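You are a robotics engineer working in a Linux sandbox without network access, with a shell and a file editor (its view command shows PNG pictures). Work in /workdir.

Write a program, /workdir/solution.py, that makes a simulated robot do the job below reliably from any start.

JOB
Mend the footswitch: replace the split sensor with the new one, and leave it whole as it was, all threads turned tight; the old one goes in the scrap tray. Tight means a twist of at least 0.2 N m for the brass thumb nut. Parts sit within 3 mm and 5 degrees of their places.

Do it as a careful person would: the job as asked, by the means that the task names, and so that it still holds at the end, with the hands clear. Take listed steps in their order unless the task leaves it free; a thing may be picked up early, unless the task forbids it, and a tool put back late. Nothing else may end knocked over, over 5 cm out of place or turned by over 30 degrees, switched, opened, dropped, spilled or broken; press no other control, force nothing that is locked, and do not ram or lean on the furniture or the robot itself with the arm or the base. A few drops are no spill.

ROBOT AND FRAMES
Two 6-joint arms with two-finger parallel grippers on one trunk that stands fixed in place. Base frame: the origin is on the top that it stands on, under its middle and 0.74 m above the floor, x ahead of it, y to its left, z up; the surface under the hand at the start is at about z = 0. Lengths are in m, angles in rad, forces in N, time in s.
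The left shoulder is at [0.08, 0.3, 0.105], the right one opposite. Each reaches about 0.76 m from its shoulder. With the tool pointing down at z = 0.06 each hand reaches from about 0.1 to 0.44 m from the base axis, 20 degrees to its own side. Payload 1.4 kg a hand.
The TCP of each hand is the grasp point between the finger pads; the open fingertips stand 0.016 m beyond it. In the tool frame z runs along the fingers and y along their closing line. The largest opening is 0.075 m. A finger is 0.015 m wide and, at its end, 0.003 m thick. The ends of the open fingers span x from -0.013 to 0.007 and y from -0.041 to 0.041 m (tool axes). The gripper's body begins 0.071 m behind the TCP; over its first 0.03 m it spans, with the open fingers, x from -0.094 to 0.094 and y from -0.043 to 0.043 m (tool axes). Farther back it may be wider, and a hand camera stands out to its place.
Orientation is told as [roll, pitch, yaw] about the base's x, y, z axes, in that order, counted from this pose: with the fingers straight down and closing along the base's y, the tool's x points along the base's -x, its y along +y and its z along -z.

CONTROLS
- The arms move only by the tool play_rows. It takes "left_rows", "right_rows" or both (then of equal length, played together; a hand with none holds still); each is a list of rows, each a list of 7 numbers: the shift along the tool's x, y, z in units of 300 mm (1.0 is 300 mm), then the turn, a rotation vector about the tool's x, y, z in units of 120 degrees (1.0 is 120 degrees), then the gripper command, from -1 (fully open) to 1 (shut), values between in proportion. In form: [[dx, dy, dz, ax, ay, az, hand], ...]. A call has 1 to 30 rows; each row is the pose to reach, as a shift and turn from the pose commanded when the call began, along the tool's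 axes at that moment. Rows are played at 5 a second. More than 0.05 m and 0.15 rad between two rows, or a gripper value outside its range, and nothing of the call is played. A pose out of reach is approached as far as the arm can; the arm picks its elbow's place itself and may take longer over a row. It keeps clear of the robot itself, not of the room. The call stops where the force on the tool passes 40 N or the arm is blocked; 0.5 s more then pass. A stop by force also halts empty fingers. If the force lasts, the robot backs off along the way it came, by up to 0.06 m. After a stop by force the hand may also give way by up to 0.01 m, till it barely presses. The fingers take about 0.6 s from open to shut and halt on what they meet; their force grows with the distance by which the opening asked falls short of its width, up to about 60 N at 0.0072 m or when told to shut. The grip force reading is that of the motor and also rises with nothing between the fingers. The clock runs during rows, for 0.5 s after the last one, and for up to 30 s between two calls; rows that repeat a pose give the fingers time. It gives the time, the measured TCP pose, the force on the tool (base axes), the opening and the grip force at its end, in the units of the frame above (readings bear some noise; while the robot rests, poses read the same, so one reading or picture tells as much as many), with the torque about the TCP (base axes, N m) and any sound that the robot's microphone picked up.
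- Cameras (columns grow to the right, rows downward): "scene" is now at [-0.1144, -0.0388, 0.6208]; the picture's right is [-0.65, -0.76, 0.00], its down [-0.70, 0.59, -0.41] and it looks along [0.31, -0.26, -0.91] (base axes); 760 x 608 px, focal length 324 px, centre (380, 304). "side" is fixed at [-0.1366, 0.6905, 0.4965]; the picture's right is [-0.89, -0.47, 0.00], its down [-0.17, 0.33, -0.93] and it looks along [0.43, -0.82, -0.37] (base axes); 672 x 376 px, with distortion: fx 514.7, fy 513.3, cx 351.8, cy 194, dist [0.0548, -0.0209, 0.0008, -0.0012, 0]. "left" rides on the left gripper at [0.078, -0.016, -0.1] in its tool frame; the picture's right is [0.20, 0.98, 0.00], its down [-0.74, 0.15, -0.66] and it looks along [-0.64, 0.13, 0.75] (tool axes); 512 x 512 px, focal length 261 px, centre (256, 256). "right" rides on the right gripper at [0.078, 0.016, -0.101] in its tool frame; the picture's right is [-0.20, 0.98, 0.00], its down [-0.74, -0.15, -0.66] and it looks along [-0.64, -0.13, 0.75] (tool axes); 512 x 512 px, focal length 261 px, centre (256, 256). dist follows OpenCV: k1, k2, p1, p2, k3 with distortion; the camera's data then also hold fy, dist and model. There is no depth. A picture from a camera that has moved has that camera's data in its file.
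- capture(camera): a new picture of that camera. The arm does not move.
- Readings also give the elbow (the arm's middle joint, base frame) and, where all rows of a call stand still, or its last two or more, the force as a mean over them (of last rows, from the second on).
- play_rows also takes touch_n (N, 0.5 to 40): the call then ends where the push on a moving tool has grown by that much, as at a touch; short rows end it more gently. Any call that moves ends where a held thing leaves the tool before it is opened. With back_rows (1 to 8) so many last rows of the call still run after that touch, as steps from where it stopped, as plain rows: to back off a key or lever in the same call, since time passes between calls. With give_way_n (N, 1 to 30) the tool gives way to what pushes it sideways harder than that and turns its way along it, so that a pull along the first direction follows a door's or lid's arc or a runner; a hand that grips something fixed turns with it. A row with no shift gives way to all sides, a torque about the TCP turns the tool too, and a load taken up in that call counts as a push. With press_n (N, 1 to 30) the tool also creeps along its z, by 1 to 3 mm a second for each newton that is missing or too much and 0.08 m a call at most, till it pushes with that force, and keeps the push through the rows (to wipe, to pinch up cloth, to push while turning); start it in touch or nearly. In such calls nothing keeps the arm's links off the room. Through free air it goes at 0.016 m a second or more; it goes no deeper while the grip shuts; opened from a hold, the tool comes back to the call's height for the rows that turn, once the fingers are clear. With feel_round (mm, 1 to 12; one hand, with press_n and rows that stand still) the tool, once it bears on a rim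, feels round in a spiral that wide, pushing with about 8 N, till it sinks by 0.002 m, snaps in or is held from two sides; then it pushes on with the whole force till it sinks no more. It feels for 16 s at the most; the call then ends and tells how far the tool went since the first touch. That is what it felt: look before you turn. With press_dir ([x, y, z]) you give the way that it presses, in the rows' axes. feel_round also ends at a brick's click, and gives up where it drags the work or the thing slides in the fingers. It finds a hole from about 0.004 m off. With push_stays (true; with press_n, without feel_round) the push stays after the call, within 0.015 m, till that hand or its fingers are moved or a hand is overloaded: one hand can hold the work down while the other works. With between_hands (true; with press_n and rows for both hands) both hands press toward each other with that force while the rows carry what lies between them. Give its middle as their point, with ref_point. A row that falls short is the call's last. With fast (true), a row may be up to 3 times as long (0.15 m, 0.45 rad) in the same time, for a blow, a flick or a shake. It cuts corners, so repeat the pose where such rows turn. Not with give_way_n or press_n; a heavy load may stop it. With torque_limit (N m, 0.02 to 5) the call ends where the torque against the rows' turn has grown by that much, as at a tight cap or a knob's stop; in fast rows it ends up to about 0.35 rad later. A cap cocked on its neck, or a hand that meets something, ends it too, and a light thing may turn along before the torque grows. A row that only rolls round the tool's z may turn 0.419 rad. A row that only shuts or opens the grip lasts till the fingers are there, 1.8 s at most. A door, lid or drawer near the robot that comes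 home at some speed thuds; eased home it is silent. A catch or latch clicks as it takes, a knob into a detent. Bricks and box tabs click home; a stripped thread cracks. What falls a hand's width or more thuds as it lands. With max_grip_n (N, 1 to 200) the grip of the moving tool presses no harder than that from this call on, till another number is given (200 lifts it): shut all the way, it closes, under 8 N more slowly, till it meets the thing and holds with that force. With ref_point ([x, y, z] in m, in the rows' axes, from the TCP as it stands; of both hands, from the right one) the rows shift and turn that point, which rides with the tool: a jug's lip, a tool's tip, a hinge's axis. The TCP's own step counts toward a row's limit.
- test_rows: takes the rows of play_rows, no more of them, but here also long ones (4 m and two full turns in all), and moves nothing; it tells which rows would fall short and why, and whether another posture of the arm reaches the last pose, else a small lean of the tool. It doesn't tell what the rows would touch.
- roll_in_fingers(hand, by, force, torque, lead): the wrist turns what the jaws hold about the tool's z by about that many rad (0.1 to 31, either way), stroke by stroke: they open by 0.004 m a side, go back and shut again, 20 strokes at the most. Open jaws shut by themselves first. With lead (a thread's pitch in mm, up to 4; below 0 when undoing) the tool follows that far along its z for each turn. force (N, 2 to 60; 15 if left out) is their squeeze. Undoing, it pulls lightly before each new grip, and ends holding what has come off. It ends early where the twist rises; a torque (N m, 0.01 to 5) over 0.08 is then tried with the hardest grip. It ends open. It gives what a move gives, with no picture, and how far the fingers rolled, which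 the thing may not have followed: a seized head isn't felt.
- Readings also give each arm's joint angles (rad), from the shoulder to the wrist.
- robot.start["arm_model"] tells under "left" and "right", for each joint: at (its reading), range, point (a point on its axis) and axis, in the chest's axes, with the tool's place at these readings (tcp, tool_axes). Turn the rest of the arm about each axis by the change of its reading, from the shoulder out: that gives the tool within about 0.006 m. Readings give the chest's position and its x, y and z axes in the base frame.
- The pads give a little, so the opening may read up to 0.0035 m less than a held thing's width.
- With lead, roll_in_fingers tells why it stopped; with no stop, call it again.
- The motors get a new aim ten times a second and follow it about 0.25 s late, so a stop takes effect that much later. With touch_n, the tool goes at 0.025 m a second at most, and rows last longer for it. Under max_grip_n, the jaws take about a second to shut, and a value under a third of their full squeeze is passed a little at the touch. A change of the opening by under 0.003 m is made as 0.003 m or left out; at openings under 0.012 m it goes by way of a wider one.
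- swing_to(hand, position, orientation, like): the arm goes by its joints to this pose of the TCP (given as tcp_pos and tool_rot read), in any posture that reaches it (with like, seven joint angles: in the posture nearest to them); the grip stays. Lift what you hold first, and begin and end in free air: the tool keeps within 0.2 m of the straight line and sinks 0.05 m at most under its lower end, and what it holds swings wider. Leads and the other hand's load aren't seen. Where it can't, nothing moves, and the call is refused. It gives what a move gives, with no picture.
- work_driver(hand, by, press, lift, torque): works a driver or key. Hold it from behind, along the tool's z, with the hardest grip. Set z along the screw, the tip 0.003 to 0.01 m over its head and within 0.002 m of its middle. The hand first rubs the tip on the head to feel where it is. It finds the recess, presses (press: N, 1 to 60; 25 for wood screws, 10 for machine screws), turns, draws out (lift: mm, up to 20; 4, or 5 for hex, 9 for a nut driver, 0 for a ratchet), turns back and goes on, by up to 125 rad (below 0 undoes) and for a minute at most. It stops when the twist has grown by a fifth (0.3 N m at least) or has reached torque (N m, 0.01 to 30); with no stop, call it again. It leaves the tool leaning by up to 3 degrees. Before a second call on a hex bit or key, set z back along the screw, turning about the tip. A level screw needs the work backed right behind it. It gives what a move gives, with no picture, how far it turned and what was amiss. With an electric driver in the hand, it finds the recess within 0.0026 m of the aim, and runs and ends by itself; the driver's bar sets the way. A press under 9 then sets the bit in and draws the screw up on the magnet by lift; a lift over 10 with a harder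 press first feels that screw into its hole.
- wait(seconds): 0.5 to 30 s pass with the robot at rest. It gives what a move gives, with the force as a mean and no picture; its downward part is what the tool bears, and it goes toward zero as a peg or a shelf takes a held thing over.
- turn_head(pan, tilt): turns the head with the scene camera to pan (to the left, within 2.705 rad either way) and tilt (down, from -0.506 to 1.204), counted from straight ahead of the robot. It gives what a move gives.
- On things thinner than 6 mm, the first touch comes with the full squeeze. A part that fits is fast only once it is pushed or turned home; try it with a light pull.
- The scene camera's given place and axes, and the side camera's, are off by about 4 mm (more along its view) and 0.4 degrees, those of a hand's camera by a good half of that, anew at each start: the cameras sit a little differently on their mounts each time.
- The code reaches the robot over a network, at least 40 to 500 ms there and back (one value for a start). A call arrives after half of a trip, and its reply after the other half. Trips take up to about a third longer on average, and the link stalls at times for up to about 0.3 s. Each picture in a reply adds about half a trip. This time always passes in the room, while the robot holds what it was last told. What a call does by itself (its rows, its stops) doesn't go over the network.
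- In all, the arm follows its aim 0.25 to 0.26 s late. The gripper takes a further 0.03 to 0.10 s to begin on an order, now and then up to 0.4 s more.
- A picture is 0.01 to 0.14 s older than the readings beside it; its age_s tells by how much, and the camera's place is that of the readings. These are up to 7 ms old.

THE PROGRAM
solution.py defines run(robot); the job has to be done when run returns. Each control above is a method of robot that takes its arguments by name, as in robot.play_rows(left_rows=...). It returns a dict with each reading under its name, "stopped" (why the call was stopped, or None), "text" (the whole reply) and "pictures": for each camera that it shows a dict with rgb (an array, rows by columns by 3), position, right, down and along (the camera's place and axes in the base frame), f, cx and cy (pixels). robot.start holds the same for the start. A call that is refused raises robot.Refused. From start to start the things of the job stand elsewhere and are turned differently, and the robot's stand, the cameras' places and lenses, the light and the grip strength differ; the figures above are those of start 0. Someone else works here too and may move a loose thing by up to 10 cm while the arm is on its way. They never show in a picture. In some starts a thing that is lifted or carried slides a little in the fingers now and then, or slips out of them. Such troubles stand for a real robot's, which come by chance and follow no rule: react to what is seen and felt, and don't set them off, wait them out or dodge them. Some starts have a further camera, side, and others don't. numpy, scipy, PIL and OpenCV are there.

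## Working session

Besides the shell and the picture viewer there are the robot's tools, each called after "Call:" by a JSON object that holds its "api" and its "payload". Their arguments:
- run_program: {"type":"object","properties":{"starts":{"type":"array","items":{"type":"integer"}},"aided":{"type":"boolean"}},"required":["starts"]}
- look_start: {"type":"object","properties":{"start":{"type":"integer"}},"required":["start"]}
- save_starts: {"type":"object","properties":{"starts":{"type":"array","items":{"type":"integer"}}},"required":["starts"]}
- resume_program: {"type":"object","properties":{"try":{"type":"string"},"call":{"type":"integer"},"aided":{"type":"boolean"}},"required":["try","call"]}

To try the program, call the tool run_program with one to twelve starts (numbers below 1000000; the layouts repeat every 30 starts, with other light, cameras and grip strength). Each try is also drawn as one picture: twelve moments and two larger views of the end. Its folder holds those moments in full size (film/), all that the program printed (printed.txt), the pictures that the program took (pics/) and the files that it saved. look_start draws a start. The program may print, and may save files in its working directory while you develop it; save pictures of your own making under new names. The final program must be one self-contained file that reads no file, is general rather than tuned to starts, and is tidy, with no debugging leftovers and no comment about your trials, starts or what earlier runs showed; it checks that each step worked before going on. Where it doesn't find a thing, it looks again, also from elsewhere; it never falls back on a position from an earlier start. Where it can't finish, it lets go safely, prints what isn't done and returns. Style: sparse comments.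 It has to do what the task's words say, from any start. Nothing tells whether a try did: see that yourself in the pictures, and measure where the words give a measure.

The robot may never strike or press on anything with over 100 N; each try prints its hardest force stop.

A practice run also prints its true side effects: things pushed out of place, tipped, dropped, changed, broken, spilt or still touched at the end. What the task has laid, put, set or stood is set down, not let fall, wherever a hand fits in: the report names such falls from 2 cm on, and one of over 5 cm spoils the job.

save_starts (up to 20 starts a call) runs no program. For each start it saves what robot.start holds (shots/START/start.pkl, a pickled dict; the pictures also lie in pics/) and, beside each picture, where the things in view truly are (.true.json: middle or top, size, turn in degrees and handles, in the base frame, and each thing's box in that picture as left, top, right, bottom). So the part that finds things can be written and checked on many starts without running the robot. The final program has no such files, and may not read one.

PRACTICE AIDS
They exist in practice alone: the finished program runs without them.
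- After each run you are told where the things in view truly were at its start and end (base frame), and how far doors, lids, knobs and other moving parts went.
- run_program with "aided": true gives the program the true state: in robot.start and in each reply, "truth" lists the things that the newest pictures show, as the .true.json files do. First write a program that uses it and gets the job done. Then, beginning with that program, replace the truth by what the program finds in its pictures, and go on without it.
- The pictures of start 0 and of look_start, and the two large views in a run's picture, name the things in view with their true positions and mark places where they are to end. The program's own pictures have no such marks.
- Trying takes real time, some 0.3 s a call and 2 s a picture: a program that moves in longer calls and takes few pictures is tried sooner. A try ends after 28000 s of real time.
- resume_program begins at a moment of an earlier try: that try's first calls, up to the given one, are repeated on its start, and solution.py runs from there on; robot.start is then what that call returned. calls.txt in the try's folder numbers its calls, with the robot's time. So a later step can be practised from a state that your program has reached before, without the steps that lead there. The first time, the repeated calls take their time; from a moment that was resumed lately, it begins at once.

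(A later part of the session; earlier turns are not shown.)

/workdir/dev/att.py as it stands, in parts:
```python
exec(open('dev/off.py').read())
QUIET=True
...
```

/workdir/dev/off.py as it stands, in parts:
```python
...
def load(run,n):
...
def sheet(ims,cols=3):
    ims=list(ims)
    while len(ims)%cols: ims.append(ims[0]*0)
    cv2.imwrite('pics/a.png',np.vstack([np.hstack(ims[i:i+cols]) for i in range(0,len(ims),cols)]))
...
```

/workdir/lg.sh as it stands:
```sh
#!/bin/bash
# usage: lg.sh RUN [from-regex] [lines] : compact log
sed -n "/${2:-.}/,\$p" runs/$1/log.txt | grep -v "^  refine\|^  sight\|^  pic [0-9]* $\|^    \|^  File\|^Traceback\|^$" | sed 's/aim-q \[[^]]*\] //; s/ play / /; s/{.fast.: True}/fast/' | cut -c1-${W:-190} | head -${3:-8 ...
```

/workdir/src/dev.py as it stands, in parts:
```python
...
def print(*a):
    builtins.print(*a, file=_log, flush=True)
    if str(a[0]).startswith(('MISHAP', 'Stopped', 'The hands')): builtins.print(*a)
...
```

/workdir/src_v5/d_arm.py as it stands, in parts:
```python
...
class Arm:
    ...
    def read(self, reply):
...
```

Call:
{"api": "run_program", "payload": {"starts": [106,108,113,119,121], "aided": true}}

```text
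start 106: the program ran to its end; ended at 346 s after 203 calls; force stops 0; side effects: none; picture: runs/029_start106/film.png
truly, at the start (base frame, m): sensor middle [0.281, 0.02, 0.008], turned 62.0 degrees; red pressure bar middle [0.257, -0.29, 0.037], turned -90.0 degrees; brass thumb nut middle [0.257, -0.193, 0.039], turned -90.0 degrees; brass thumb nut middle [0.257, -0.387, 0.039], turned -90.0 degrees; split sensor middle [0.257, -0.29, 0.019], turned -90.0 degrees; scrap tray top [0.23, -0.562, 0.004], turned -86.0 degrees; yellow lead middle [0.344, 0.29, 0.003]; red lead middle [0.344, 0.36, 0.003]; green lead middle [0.344, 0.22, 0.003]; sensor mount middle [0.257, -0.29, 0.022], turned -90.0 degrees; teal t-shirt middle [0.53, -0.166, 0.046], its own corners (two of the hem, then the upper outer ends) [[0.629, -0.209, 0.002], [0.597, -0.19, 0.002], [0.627, -0.127, 0.031], [0.626, -0.14, 0.004]], the middle of its top edge [0.472, -0.145, 0.079], 13% lying open; yellow jack plug middle [0.217, 0.312, 0.007], turned -96.0 degrees; yellow jack plug middle [0.217, 0.268, 0.007], turned -114.0 degrees; red jack plug middle [0.217, 0.338, 0.007], turned -95.0 degrees; green jack plug middle [0.217, 0.242, 0.007], turned -111.0 degrees; red jack plug middle [0.217, 0.382, 0.007], turned -95.0 degrees
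truly, at the end (base frame, m): sensor middle [0.281, 0.02, 0.008], turned 62.0 degrees; red pressure bar middle [0.34, -0.248, 0.01], turned -90.0 degrees; brass thumb nut middle [0.291, -0.399, 0.018], turned -47.0 degrees; brass thumb nut middle [0.417, -0.335, 0.013], turned 1.0 degrees; split sensor middle [0.23, -0.439, 0.032], turned -83.0 degrees; scrap tray top [0.228, -0.562, 0.004], turned -86.0 degrees; yellow lead middle [0.344, 0.29, 0.003]; red lead middle [0.344, 0.36, 0.003]; sensor mount middle [0.257, -0.29, 0.022], turned -90.0 degrees; green lead middle [0.344, 0.22, 0.003]; yellow jack plug middle [0.217, 0.268, 0.007], turned -114.0 degrees; green jack plug middle [0.217, 0.242, 0.007], turned -111.0 degrees; green jack plug middle [0.217, 0.198, 0.007], turned -101.0 degrees; scrap tray middle [0.228, -0.562, 0.014], turned -86.0 degrees; footswitch leaflet middle [0.475, -0.547, 0.133], turned -105.0 degrees; empty drink can middle [0.052, -0.47, 0.058], turned -15.0 degrees
MISHAP the left nut slipped out
MISHAP the right nut slipped out
MISHAP the bar slipped out
MISHAP the split sensor slipped out
Stopped: the split sensor is not to be found within reach. Not done: scrap the split sensor; fit the new sensor; put back the bar; put back and tighten the left nut; put back and tighten the right nut.

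start 108: the program ran to its end; ended at 484 s after 239 calls; force stops 0; side effects: none; picture: runs/029_start108/film.png
truly, at the start (base frame, m): sensor middle [0.249, 0.412, 0.008], turned 37.0 degrees; red pressure bar middle [0.207, 0.06, 0.037], turned -90.0 degrees; brass thumb nut middle [0.207, 0.157, 0.039], turned -90.0 degrees; brass thumb nut middle [0.207, -0.037, 0.039], turned -90.0 degrees; split sensor middle [0.207, 0.06, 0.019], turned -90.0 degrees; scrap tray top [0.204, -0.195, 0.004], turned -88.0 degrees; footswitch leaflet middle [0.433, -0.245, 0.133], turned -75.0 degrees; teal t-shirt middle [0.48, 0.184, 0.046], its own corners (two of the hem, then the upper outer ends) [[0.579, 0.141, 0.002], [0.547, 0.16, 0.002], [0.577, 0.223, 0.031], [0.576, 0.21, 0.004]], the middle of its top edge [0.422, 0.205, 0.079], 13% lying open; scrap tray middle [0.204, -0.195, 0.014], turned -88.0 degrees; blue lead middle [0.294, -0.545, 0.003]; blue jack plug middle [0.167, -0.523, 0.007], turned 94.0 degrees; green lead middle [0.294, 0.57, 0.003]; sensor mount middle [0.207, 0.06, 0.022], turned -90.0 degrees; blue jack plug middle [0.167, -0.567, 0.007], turned -94.0 degrees; green jack plug middle [0.167, 0.548, 0.007], turned -101.0 degrees; empty drink can middle [0.002, -0.12, 0.058], turned -15.0 degrees
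truly, at the end (base frame, m): sensor middle [0.249, 0.412, 0.008], turned 37.0 degrees; red pressure bar middle [0.234, 0.069, 0.025], turned -90.0 degrees; brass thumb nut middle [0.246, 0.171, 0.018], turned -35.0 degrees; brass thumb nut middle [0.245, -0.049, 0.018], turned -97.0 degrees; split sensor middle [0.207, 0.06, 0.019], turned -90.0 degrees; scrap tray top [0.204, -0.195, 0.004], turned -88.0 degrees; footswitch leaflet middle [0.435, -0.245, 0.133], turned -76.0 degrees; scrap tray middle [0.204, -0.195, 0.014], turned -88.0 degrees; green lead middle [0.294, 0.57, 0.003]; green jack plug middle [0.167, 0.548, 0.007], turned -101.0 degrees; green jack plug middle [0.167, 0.592, 0.007], turned -111.0 degrees; blue lead middle [0.294, -0.545, 0.003]; teal t-shirt middle [0.478, 0.184, 0.042], its own corners (two of the hem, then the upper outer ends) [[0.579, 0.141, 0.002], [0.547, 0.16, 0.002], [0.577, 0.223, 0.032], [0.576, 0.209, 0.004]], the middle of its top edge [0.411, 0.205, 0.057], 13% lying open; blue jack plug middle [0.167, -0.523, 0.007], turned 94.0 degrees; yellow jack plug middle [0.167, 0.618, 0.007], turned -114.0 degrees; blue jack plug middle [0.167, -0.567, 0.007], turned -94.0 degrees
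MISHAP the left nut slipped out
MISHAP the left nut had fallen over
MISHAP the right nut slipped out
MISHAP the right nut had fallen over
MISHAP the bar slipped out
Stopped: the bar is not to be found within reach. Not done: take off the bar; scrap the split sensor; fit the new sensor; put back the bar; put back and tighten the left nut; put back and tighten the right nut.

start 113: the program ran to its end; ended at 126 s after 54 calls; force stops 0; side effects: none; picture: runs/029_start113/film.png
truly, at the start (base frame, m): sensor middle [0.211, 0.354, 0.008], turned 16.0 degrees; red pressure bar middle [0.207, 0.06, 0.037], turned -90.0 degrees; brass thumb nut middle [0.207, 0.157, 0.039], turned -90.0 degrees; brass thumb nut middle [0.207, -0.037, 0.039], turned -90.0 degrees; split sensor middle [0.207, 0.06, 0.019], turned -90.0 degrees; scrap tray top [0.21, -0.224, 0.004], turned -78.0 degrees; footswitch leaflet middle [0.496, -0.238, 0.133], turned -91.0 degrees; teal t-shirt middle [0.48, 0.184, 0.046], its own corners (two of the hem, then the upper outer ends) [[0.579, 0.141, 0.002], [0.547, 0.16, 0.002], [0.577, 0.223, 0.031], [0.576, 0.21, 0.004]], the middle of its top edge [0.422, 0.205, 0.079], 13% lying open; scrap tray middle [0.21, -0.224, 0.014], turned -78.0 degrees; blue lead middle [0.294, -0.545, 0.003]; green lead middle [0.294, 0.57, 0.003]; sensor mount middle [0.207, 0.06, 0.022], turned -90.0 degrees; blue jack plug middle [0.167, -0.523, 0.007], turned 94.0 degrees; green jack plug middle [0.167, 0.548, 0.007], turned -101.0 degrees; blue jack plug middle [0.167, -0.567, 0.007], turned -94.0 degrees; yellow lead middle [0.294, 0.64, 0.003]
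truly, at the end (base frame, m): sensor middle [0.211, 0.354, 0.008], turned 16.0 degrees; red pressure bar middle [0.207, 0.06, 0.037], turned -90.0 degrees; brass thumb nut middle [0.23, 0.161, 0.024], turned -85.0 degrees; brass thumb nut middle [0.207, -0.037, 0.039], turned -90.0 degrees; split sensor middle [0.207, 0.06, 0.019], turned -90.0 degrees; scrap tray top [0.21, -0.224, 0.004], turned -78.0 degrees; footswitch leaflet middle [0.496, -0.238, 0.133], turned -91.0 degrees; green jack plug middle [0.167, 0.548, 0.007], turned -101.0 degrees; scrap tray middle [0.21, -0.224, 0.014], turned -78.0 degrees; green lead middle [0.294, 0.57, 0.003]; green jack plug middle [0.167, 0.592, 0.007], turned -111.0 degrees; yellow jack plug middle [0.167, 0.618, 0.007], turned -114.0 degrees; blue lead middle [0.294, -0.545, 0.003]; yellow lead middle [0.294, 0.64, 0.003]; teal t-shirt middle [0.48, 0.184, 0.046], its own corners (two of the hem, then the upper outer ends) [[0.579, 0.141, 0.002], [0.547, 0.16, 0.002], [0.577, 0.223, 0.031], [0.576, 0.21, 0.004]], the middle of its top edge [0.422, 0.205, 0.079], 13% lying open; yellow jack plug middle [0.167, 0.662, 0.007], turned -96.0 degrees
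MISHAP the left nut slipped out
MISHAP a path is out of the left arm's reach
MISHAP a path is out of the left arm's reach
MISHAP a path is out of the left arm's reach
MISHAP a path is out of the left arm's reach
MISHAP a path is out of the left arm's reach
MISHAP a path is out of the left arm's reach
MISHAP a path is out of the left arm's reach
Stopped: a path is out of the left arm's reach. Not done: take off the left nut; take off the right nut; take off the bar; scrap the split sensor; fit the new sensor; put back the bar; put back and tighten the left nut; put back and tighten the right nut.

start 119: the program ran to its end; ended at 615 s after 342 calls; force stops 0; side effects: none; picture: runs/029_start119/film.png
truly, at the start (base frame, m): sensor middle [0.201, 0.369, 0.008], turned -118.0 degrees; red pressure bar middle [0.207, 0.06, 0.037], turned -90.0 degrees; brass thumb nut middle [0.207, 0.157, 0.039], turned -90.0 degrees; brass thumb nut middle [0.207, -0.037, 0.039], turned -90.0 degrees; split sensor middle [0.207, 0.06, 0.019], turned -90.0 degrees; scrap tray top [0.198, -0.218, 0.004], turned -94.0 degrees; teal t-shirt middle [0.48, 0.184, 0.046], its own corners (two of the hem, then the upper outer ends) [[0.579, 0.141, 0.002], [0.547, 0.16, 0.002], [0.577, 0.223, 0.031], [0.576, 0.21, 0.004]], the middle of its top edge [0.422, 0.205, 0.079], 13% lying open; scrap tray middle [0.198, -0.218, 0.014], turned -94.0 degrees; footswitch leaflet middle [0.439, -0.166, 0.133], turned -99.0 degrees; blue lead middle [0.294, -0.545, 0.003]; blue jack plug middle [0.167, -0.523, 0.007], turned 94.0 degrees; green lead middle [0.294, 0.57, 0.003]; blue jack plug middle [0.167, -0.567, 0.007], turned -94.0 degrees; sensor mount middle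 [0.207, 0.06, 0.022], turned -90.0 degrees; green jack plug middle [0.167, 0.548, 0.007], turned -101.0 degrees; empty drink can middle [0.002, -0.12, 0.058], turned -15.0 degrees
truly, at the end (base frame, m): sensor middle [0.201, 0.369, 0.008], turned -118.0 degrees; red pressure bar middle [0.231, 0.065, 0.027], turned -90.0 degrees; brass thumb nut middle [0.252, 0.17, 0.018], turned -39.0 degrees; brass thumb nut middle [0.251, -0.051, 0.018], turned 34.0 degrees; split sensor middle [0.206, 0.06, 0.019], turned -90.0 degrees; scrap tray top [0.198, -0.218, 0.004], turned -94.0 degrees; scrap tray middle [0.198, -0.218, 0.014], turned -94.0 degrees; footswitch leaflet middle [0.439, -0.166, 0.133], turned -99.0 degrees; green lead middle [0.294, 0.57, 0.003]; green jack plug middle [0.167, 0.548, 0.007], turned -101.0 degrees; blue lead middle [0.294, -0.545, 0.003]; teal t-shirt middle [0.479, 0.184, 0.044], its own corners (two of the hem, then the upper outer ends) [[0.579, 0.141, 0.002], [0.547, 0.16, 0.002], [0.577, 0.223, 0.031], [0.576, 0.209, 0.004]], the middle of its top edge [0.414, 0.206, 0.071], 13% lying open; green jack plug middle [0.167, 0.592, 0.007], turned -111.0 degrees; blue jack plug middle [0.167, -0.523, 0.007], turned 94.0 degrees; yellow jack plug middle [0.167, 0.618, 0.007], turned -114.0 degrees; blue jack plug middle [0.167, -0.567, 0.007], turned -94.0 degrees
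MISHAP the left nut slipped out
MISHAP the right nut slipped out
MISHAP the right nut had fallen over
MISHAP the bar slipped out
MISHAP the bar slipped out
MISHAP the fingers missed the bar
MISHAP the fingers missed the bar
MISHAP the fingers missed the bar
MISHAP the fingers missed the bar
MISHAP the fingers missed the bar
MISHAP the fingers missed the bar
Stopped: the fingers missed the bar. Not done: take off the bar; scrap the split sensor; fit the new sensor; put back the bar; put back and tighten the left nut; put back and tighten the right nut.

start 121: the program ran to its end; ended at 578 s after 261 calls; force stops 0; side effects: none; picture: runs/029_start121/film.png
truly, at the start (base frame, m): sensor middle [0.249, -0.09, 0.008], turned 161.0 degrees; red pressure bar middle [0.257, -0.29, 0.037], turned -90.0 degrees; brass thumb nut middle [0.257, -0.193, 0.039], turned -90.0 degrees; brass thumb nut middle [0.257, -0.387, 0.039], turned -90.0 degrees; split sensor middle [0.257, -0.29, 0.019], turned -90.0 degrees; scrap tray top [0.219, -0.568, 0.004], turned -72.0 degrees; yellow lead middle [0.344, 0.29, 0.003]; red lead middle [0.344, 0.36, 0.003]; green lead middle [0.344, 0.22, 0.003]; sensor mount middle [0.257, -0.29, 0.022], turned -90.0 degrees; teal t-shirt middle [0.53, -0.166, 0.046], its own corners (two of the hem, then the upper outer ends) [[0.629, -0.209, 0.002], [0.597, -0.19, 0.002], [0.627, -0.127, 0.031], [0.626, -0.14, 0.004]], the middle of its top edge [0.472, -0.145, 0.079], 13% lying open; yellow jack plug middle [0.217, 0.312, 0.007], turned -96.0 degrees; yellow jack plug middle [0.217, 0.268, 0.007], turned -114.0 degrees; red jack plug middle [0.217, 0.338, 0.007], turned -95.0 degrees; green jack plug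 middle [0.217, 0.242, 0.007], turned -111.0 degrees; red jack plug middle [0.217, 0.382, 0.007], turned -95.0 degrees
truly, at the end (base frame, m): sensor middle [0.249, -0.09, 0.008], turned 161.0 degrees; red pressure bar middle [0.339, -0.249, 0.01], turned -90.0 degrees; brass thumb nut middle [0.291, -0.179, 0.018], turned -167.0 degrees; brass thumb nut middle [0.294, -0.399, 0.018], turned -159.0 degrees; split sensor middle [0.232, -0.463, 0.036], turned -77.0 degrees; scrap tray top [0.219, -0.568, 0.004], turned -72.0 degrees; yellow lead middle [0.344, 0.29, 0.003]; red lead middle [0.344, 0.36, 0.003]; green lead middle [0.344, 0.22, 0.003]; sensor mount middle [0.257, -0.29, 0.022], turned -90.0 degrees; yellow jack plug middle [0.217, 0.312, 0.007], turned -96.0 degrees; yellow jack plug middle [0.217, 0.268, 0.007], turned -114.0 degrees; red jack plug middle [0.217, 0.338, 0.007], turned -95.0 degrees; green jack plug middle [0.217, 0.242, 0.007], turned -111.0 degrees; red jack plug middle [0.217, 0.382, 0.007], turned -95.0 degrees; scrap tray middle [0.219, -0.568, 0.014], turned -72.0 degrees
MISHAP the left nut slipped out
MISHAP the right arm was stopped
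MISHAP the left nut had fallen over
MISHAP the right nut slipped out
MISHAP the right nut had fallen over
MISHAP the bar slipped out
MISHAP the split sensor slipped out
Stopped: the split sensor is not to be found within reach. Not done: scrap the split sensor; fit the new sensor; put back the bar; put back and tighten the left nut; put back and tighten the right nut.
```

```bash
cd /workdir; for r in 106 108 113 119 121; do echo "== $r"; grep -A400 "^DROP" runs/029_start$r/log.txt | awk '/^DROP/{print; w=1; next} /^  pic/&&w{print; w=0} /tumbled/{print}' | cut -c1-130; done; python3 - <<'E'
import pickle,glob
last=None
for f in sorted(glob.glob('/workdir/runs/029_start108/k*.pkl')):
    k=pickle.load(open(f,'rb'))
    for t in k['truth']:
        if 'shirt' in t['name']:
            if t['centre']!=last: print(f[-8:],round(k['time']),t['centre'],t.get('foot_top_z'))
            last=t['centre']
E
```

```text
== 106
DROP left nut [4.4 100.8 52.2|1.5 -0.2 -125.7]
  pic 12 brass thumb nut [0.254, -0.199, 0.045] yaw -7.0 tilt 59 z [0.026, 0.065]
  tumbled [-466.09 -595.64  654.2 ] 0.66 0.38 [-2.6  90.61 45.77] 0.032
  tumbled [-277.97 -706.35  651.  ] 0.51 0.34 [-2.41 91.76 43.76] 0.027
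DROP right nut [9.4 -99.1 51.8|1.4 -0.3 169.8]
  pic 28 brass thumb nut [0.263, -0.371, 0.045] yaw -21.0 tilt 90 z [0.032, 0.058]
  tumbled [-422.87 -897.77  123.21] 0.52 0.2 [ 19.59 -89.6   21.24] 0.0102
DROP bar [87.8 40.9 53.4|-0.3 -0.3 0.0]
  pic 40 red pressure bar [0.327, -0.26, 0.014] yaw -90.0 tilt 26 z [0.0, 0.028]; brass thumb nut [0.417, -0.335, 0.013] yaw 1.0 t
DROP split sensor [-21.1 -188.7 49.3|0.4 -0.2 2.9]
  pic 50 brass thumb nut [0.417, -0.335, 0.013] yaw 1.0 tilt 90 z [0.0, 0.026]; split sensor [0.23, -0.439, 0.032] yaw -83.0 tilt 
== 108
DROP left nut [25.4 102.2 49.1|0.5 -0.9 103.2]
  pic 12 brass thumb nut [0.24, 0.151, 0.024] yaw -89.0 tilt 90 z [0.007, 0.041]
  tumbled [ 990.38  -85.13 -109.05] 0.55 0.38 [35.92 92.34 19.19] 0.0102
  tumbled [999.48  29.74 -12.06] 0.61 0.2 [35.06 92.06 21.93] 0.0102
  tumbled [-101.53 -994.48  -26.61] 0.69 0.31 [110.47 149.94  11.99] 0.0
DROP right nut [21.8 -107.6 49.4|-1.1 1.3 -105.4]
  pic 31 brass thumb nut [0.258, -0.041, 0.018] yaw -17.0 tilt 180 z [0.011, 0.025]
  tumbled [   -1.6      1.97 -1000.  ] 0.89 0.51 [  50.54 -101.     19.07] 0.011
  tumbled [  -2.52   -3.12 -999.99] 0.84 0.58 [  50.83 -100.77   19.54] 0.011
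  tumbled [   4.41    0.79 -999.99] 0.92 0.62 [  50.78 -100.85   19.6 ] 0.011
  tumbled [ -41.74    4.08 -999.12] 0.75 0.51 [110.24 149.6    5.73] 0.0
DROP bar [45.3 18.3 49.8|-0.2 -0.1 0.0]
  pic 46 red pressure bar [0.234, 0.069, 0.025] yaw -90.0 tilt 81 z [0.011, 0.04]
== 113
DROP left nut [16.5 101.1 49.1|-0.7 1.0 141.6]
  pic 12 brass thumb nut [0.23, 0.161, 0.024] yaw -85.0 tilt 90 z [0.007, 0.041]
  tumbled [-743.87 -175.27  644.93] 0.39 0.2 [ -64.4  -213.27   16.09] 0.004
== 119
DROP left nut [23.0 102.9 49.3|0.2 -0.8 104.6]
  pic 12 
DROP right nut [14.8 -100.4 51.3|-0.7 0.5 -71.9]
  pic 27 brass thumb nut [0.233, -0.044, 0.024] yaw -92.0 tilt 90 z [0.011, 0.037]
  tumbled [999.9    5.87 -12.58] 0.47 0.32 [  28.84 -105.01   19.29] 0.0102
  tumbled [-585.51  141.52 -798.22] 0.52 0.2 [  30.64 -105.02   21.26] 0.0102
  tumbled [996.13 -87.42   8.76] 0.45 0.2 [  29.02 -104.45   19.88] 0.0102
  tumbled [  9.34 999.77 -19.35] 0.57 0.2 [111.48 148.27  10.66] 0.0
DROP bar [25.1 9.9 52.8|-0.3 -0.2 -0.1]
  pic 42 red pressure bar [0.228, 0.065, 0.027] yaw -90.0 tilt 59 z [0.011, 0.043]
== 121
DROP left nut [16.9 104.3 48.1|-0.5 0.8 -162.2]
  pic 12 brass thumb nut [0.279, -0.189, 0.024] yaw -90.0 tilt 90 z [0.007, 0.041]
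  tumbled [991.31  -5.59 131.45] 0.55 0.2 [ 28.66 101.41  17.69] 0.0102
  tumbled [987.42 126.85  94.36] 0.48 0.2 [ 28.35 101.18  17.6 ] 0.0102
  tumbled [981.74  50.55 183.4 ] 0.47 0.31 [32.   99.41 15.56] 0.0102
  tumbled [  35.89 -999.36    0.16] 0.73 0.2 [108.96   1.53  11.82] 0.0
  tumbled [  19.91 -999.19  -35.11] 0.67 0.2 [109.48   4.66   7.01] 0.0
  tumbled [-20.88 999.24 -33.04] 0.64 0.2 [109.11   1.04  10.96] 0.0
  tumbled [  -5.76 -999.49  -31.36] 0.64 0.2 [109.81   2.74   7.37] 0.0
DROP right nut [26.5 -105.9 48.4|-0.8 0.2 120.1]
  pic 37 brass thumb nut [0.281, -0.392, 0.021] yaw -77.0 tilt 26 z [0.007, 0.035]
  tumbled [-412.99  148.24 -898.59] 0.43 0.2 [  23.93 -101.46   25.19] 0.011
DROP bar [46.2 20.8 49.8|-0.0 -0.5 -0.1]
  pic 51 
DROP split sensor [-27.2 -198.4 48.7|0.0 -0.4 14.2]
  pic 61 
k000.pkl 9 [0.48, 0.184, 0.046] None
k037.pkl 361 [0.481, 0.184, 0.046] None
k038.pkl 365 [0.479, 0.184, 0.043] None
k039.pkl 369 [0.478, 0.184, 0.041] None
k040.pkl 374 [0.478, 0.184, 0.042] None
```

```bash
cd /workdir; cat > /tmp/v.py <<'E'
exec(open('dev/off.py').read())
ims=[]
for r,i in (('108',46),('119',42),('106',40),('106',50),('121',61),('113',12)):
    p=load('029_start'+r,i); im=np.ascontiguousarray(p.rgb[...,::-1]).astype(np.uint8)
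    im=cv2.resize(im,(440,440),interpolation=cv2.INTER_AREA); cv2.putText(im,f'{r} {i}',(5,20),0,0.6,(255,255,255),1); ims.append(im)
sheet(ims,3)
E
python3 /tmp/v.py; for r in 106 121; do W=140 ./lg.sh 029_start$r "DROP split" 24 | grep -v "^ *[0-9]*s r\|run_path\|\^\^"; done;  W=140 ./lg.sh 029_start113 "DROP" 24 | grep -v "run_path\|\^\^"
```

```text
DROP split sensor [-21.1 -188.7 49.3|0.4 -0.2 2.9]
MISHAP the split sensor slipped out
ening, pace=0.03 if apart(self.where(), T) > 0.008 else 0.015)
  spot mount [-76.0 6.0 0.0|0.0 0.0 36.0] 0.0
  pic 50 brass thumb nut [0.417, -0.335, 0.013] yaw 1.0 tilt 90 z [0.0, 0.026]; split sensor [0.23, -0.439, 0.032] yaw -83.0 tilt 10 z [0.01
  spot split sensor [-152.0 -337.6 4.0|0.0 0.0 92.0] 0.0
  spot split sensor [-26.0 -169.6 4.0|0.0 0.0 8.0] 0.38
  spot split sensor None 0
  spot mount [2.0 -6.0 0.0|0.0 0.0 -8.0] 0.01
  pic 51 brass thumb nut [0.417, -0.335, 0.013] yaw 1.0 tilt 90 z [0.0, 0.026]; split sensor [0.23, -0.439, 0.032] yaw -83.0 tilt 10 z [0.01
  spot split sensor [-16.0 -165.6 0.0|0.0 0.0 8.0] 0.42
  pic 52 brass thumb nut [0.417, -0.335, 0.013] yaw 1.0 tilt 90 z [0.0, 0.026]; split sensor [0.23, -0.439, 0.032] yaw -83.0 tilt 10 z [0.01
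  spot split sensor [-8.0 -143.6 0.0|0.0 0.0 24.0] 0.36
  spot split sensor [-46.0 -147.6 0.0|0.0 0.0 172.0] 0.37
  spot split sensor None 0
  spot mount [102.0 -12.0 0.0|0.0 0.0 20.0] 0.0
DROP split sensor [-27.2 -198.4 48.7|0.0 -0.4 14.2]
MISHAP the split sensor slipped out
ening, pace=0.03 if apart(self.where(), T) > 0.008 else 0.015)
  spot mount [-32.0 8.0 0.0|0.0 0.0 20.0] 0.0
  spot split sensor [-154.6 -348.8 4.0|0.0 0.0 104.0] 0.0
  spot split sensor [-18.6 -192.8 4.0|0.0 0.0 12.0] 0.31
  spot mount [-72.0 14.0 0.0|0.0 0.0 44.0] 0.01
  spot split sensor [-15.0 -167.5 4.0|0.0 0.0 24.0] 0.28
  spot split sensor [-49.0 -175.5 4.0|0.0 0.0 176.0] 0.41
  spot split sensor None 0
  spot split sensor [11.0 -331.5 0.0|0.0 0.0 8.0] 0.3
  spot mount [-18.0 -12.0 0.0|0.0 0.0 -8.0] 0.0
  spot split sensor [11.0 -307.5 4.0|0.0 0.0 24.0] 0.17
  spot split sensor [-23.0 -311.5 4.0|0.0 0.0 176.0] 0.35
  spot split sensor None 0
DROP left nut [16.5 101.1 49.1|-0.7 1.0 141.6]
  100s l 6  [14.3 103.2 68.7|-0.6 -0.3 45.4] w34.8 F [-1.6, -0.4, -1.1] M 0.01 G 0.1  
MISHAP the left nut slipped out
, opening, pace=0.03 if apart(self.where(), T) > 0.008 else 0.015)
  101s l 1  [14.7 103.0 68.7|-0.7 -0.3 45.5] w39.8 F [-0.5, -0.4, -1.3] M -0.01 G 0.2  
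  102s l 2  [14.1 104.0 79.0|-0.6 -0.3 45.6] w39.8 F [-1.3, 0.3, -1.0] M 0.02 G 0.0  
  104s l 3  [12.9 104.5 86.4|0.1 0.1 30.1] w39.8 F [-1.3, 1.0, -1.5] M 0.07 G 0.1  
  pic 12 brass thumb nut [0.23, 0.161, 0.024] yaw -85.0 tilt 90 z [0.007, 0.041]
  spot left nut [29.0 103.6 10.2|0.0 0.0 0.0] 0.31
  spot left nut [29.0 103.6 10.2|0.0 0.0 0.0] 0.31
  spot left nut [21.0 -184.4 0.0|0.0 0.0 0.0] 0.2
  109s l 11  [14.0 104.2 114.7|0.2 0.1 -38.1] w74.8 F [-0.7, 1.0, -1.7] M 0.0 G 0.1  
  pic 13 brass thumb nut [0.23, 0.161, 0.024] yaw -85.0 tilt 90 z [0.007, 0.041]
  spot left nut [15.0 -184.4 0.0|0.0 0.0 0.0] 0.74
  116s l 22  [13.8 -184.2 87.1|0.3 -0.1 -179.9] w38.8 F [-1.6, 5.6, -1.7] M 0.05 G 0.1  
  pic 14 brass thumb nut [0.23, 0.161, 0.024] yaw -85.0 tilt 90 z [0.007, 0.041]
  spot left nut [27.0 -192.4 4.0|0.0 0.0 0.0] 0.14
  spot left nut [-61.0 -210.4 4.0|0.0 0.0 0.0] 0.7
  tumbled [-743.87 -175.27  644.93] 0.39 0.2 [ -64.4  -213.27   16.09] 0.004
MISHAP a path is out of the left arm's reach
.approach(part, *grasp)
MISHAP a path is out of the left arm's reach
```

View /workdir/pics/a.png

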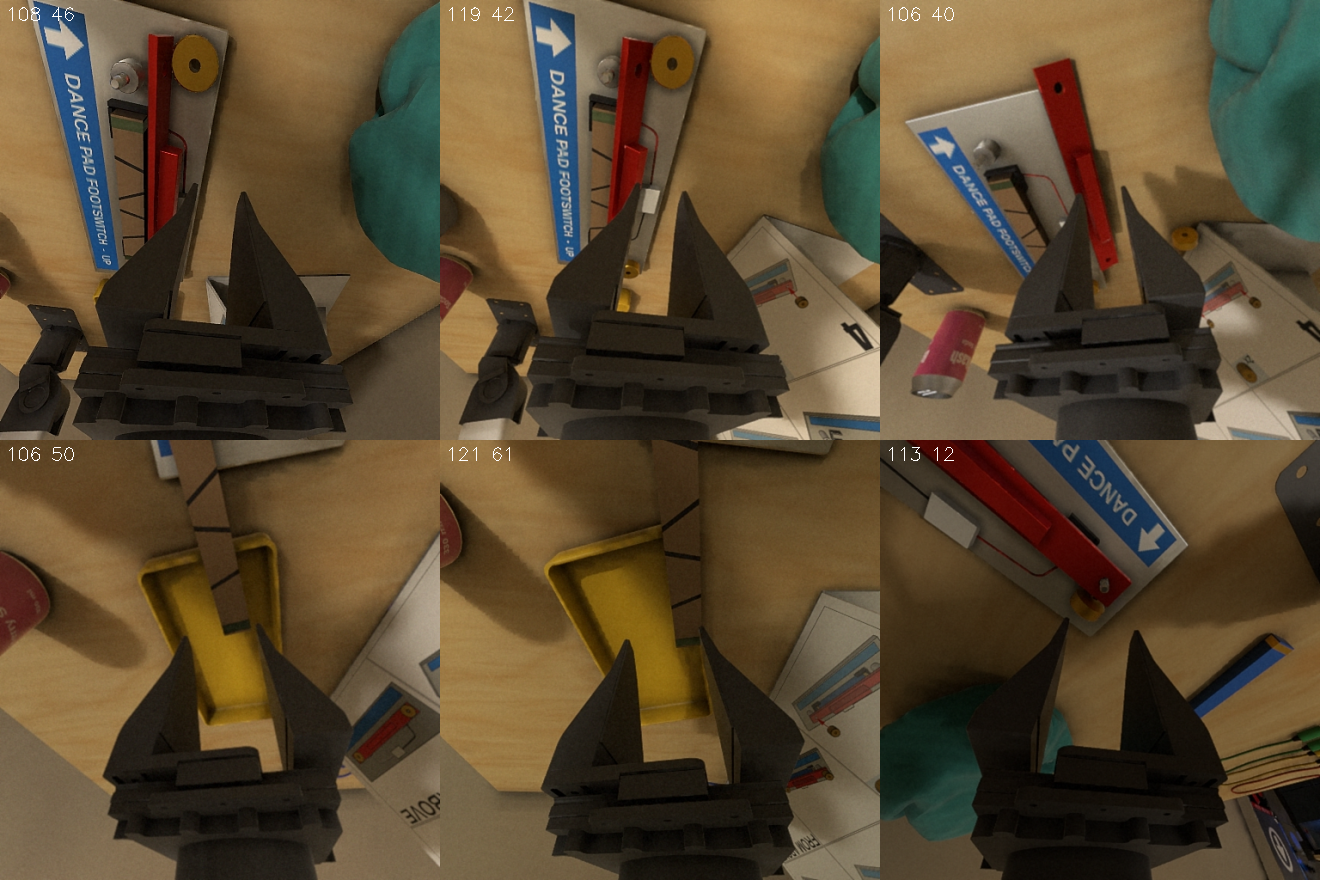

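```bash
cd /workdir; cat > /tmp/v.py <<'E'
exec(open('dev/off.py').read())
def crop(r,i,box,size=(600,400)):
    p=load(r,i); x,y,w=box; S=size[0]/w
    im=cv2.warpAffine(np.ascontiguousarray(p.rgb[...,::-1]).astype(np.uint8),np.array([[S,0,-x*S],[0,S,-y*S]]),size,flags=cv2.INTER_CUBIC)
    return (255*(im/255)**0.7).astype(np.uint8)
sheet([crop('029_start113',12,(340,200,160)),crop('029_start113',12,(190,140,120)),crop('029_start106',50,(170,130,200)),crop('029_start108',46,(60,20,300))],2)
E
python3 /tmp/v.py
```

```text
(no output)
```

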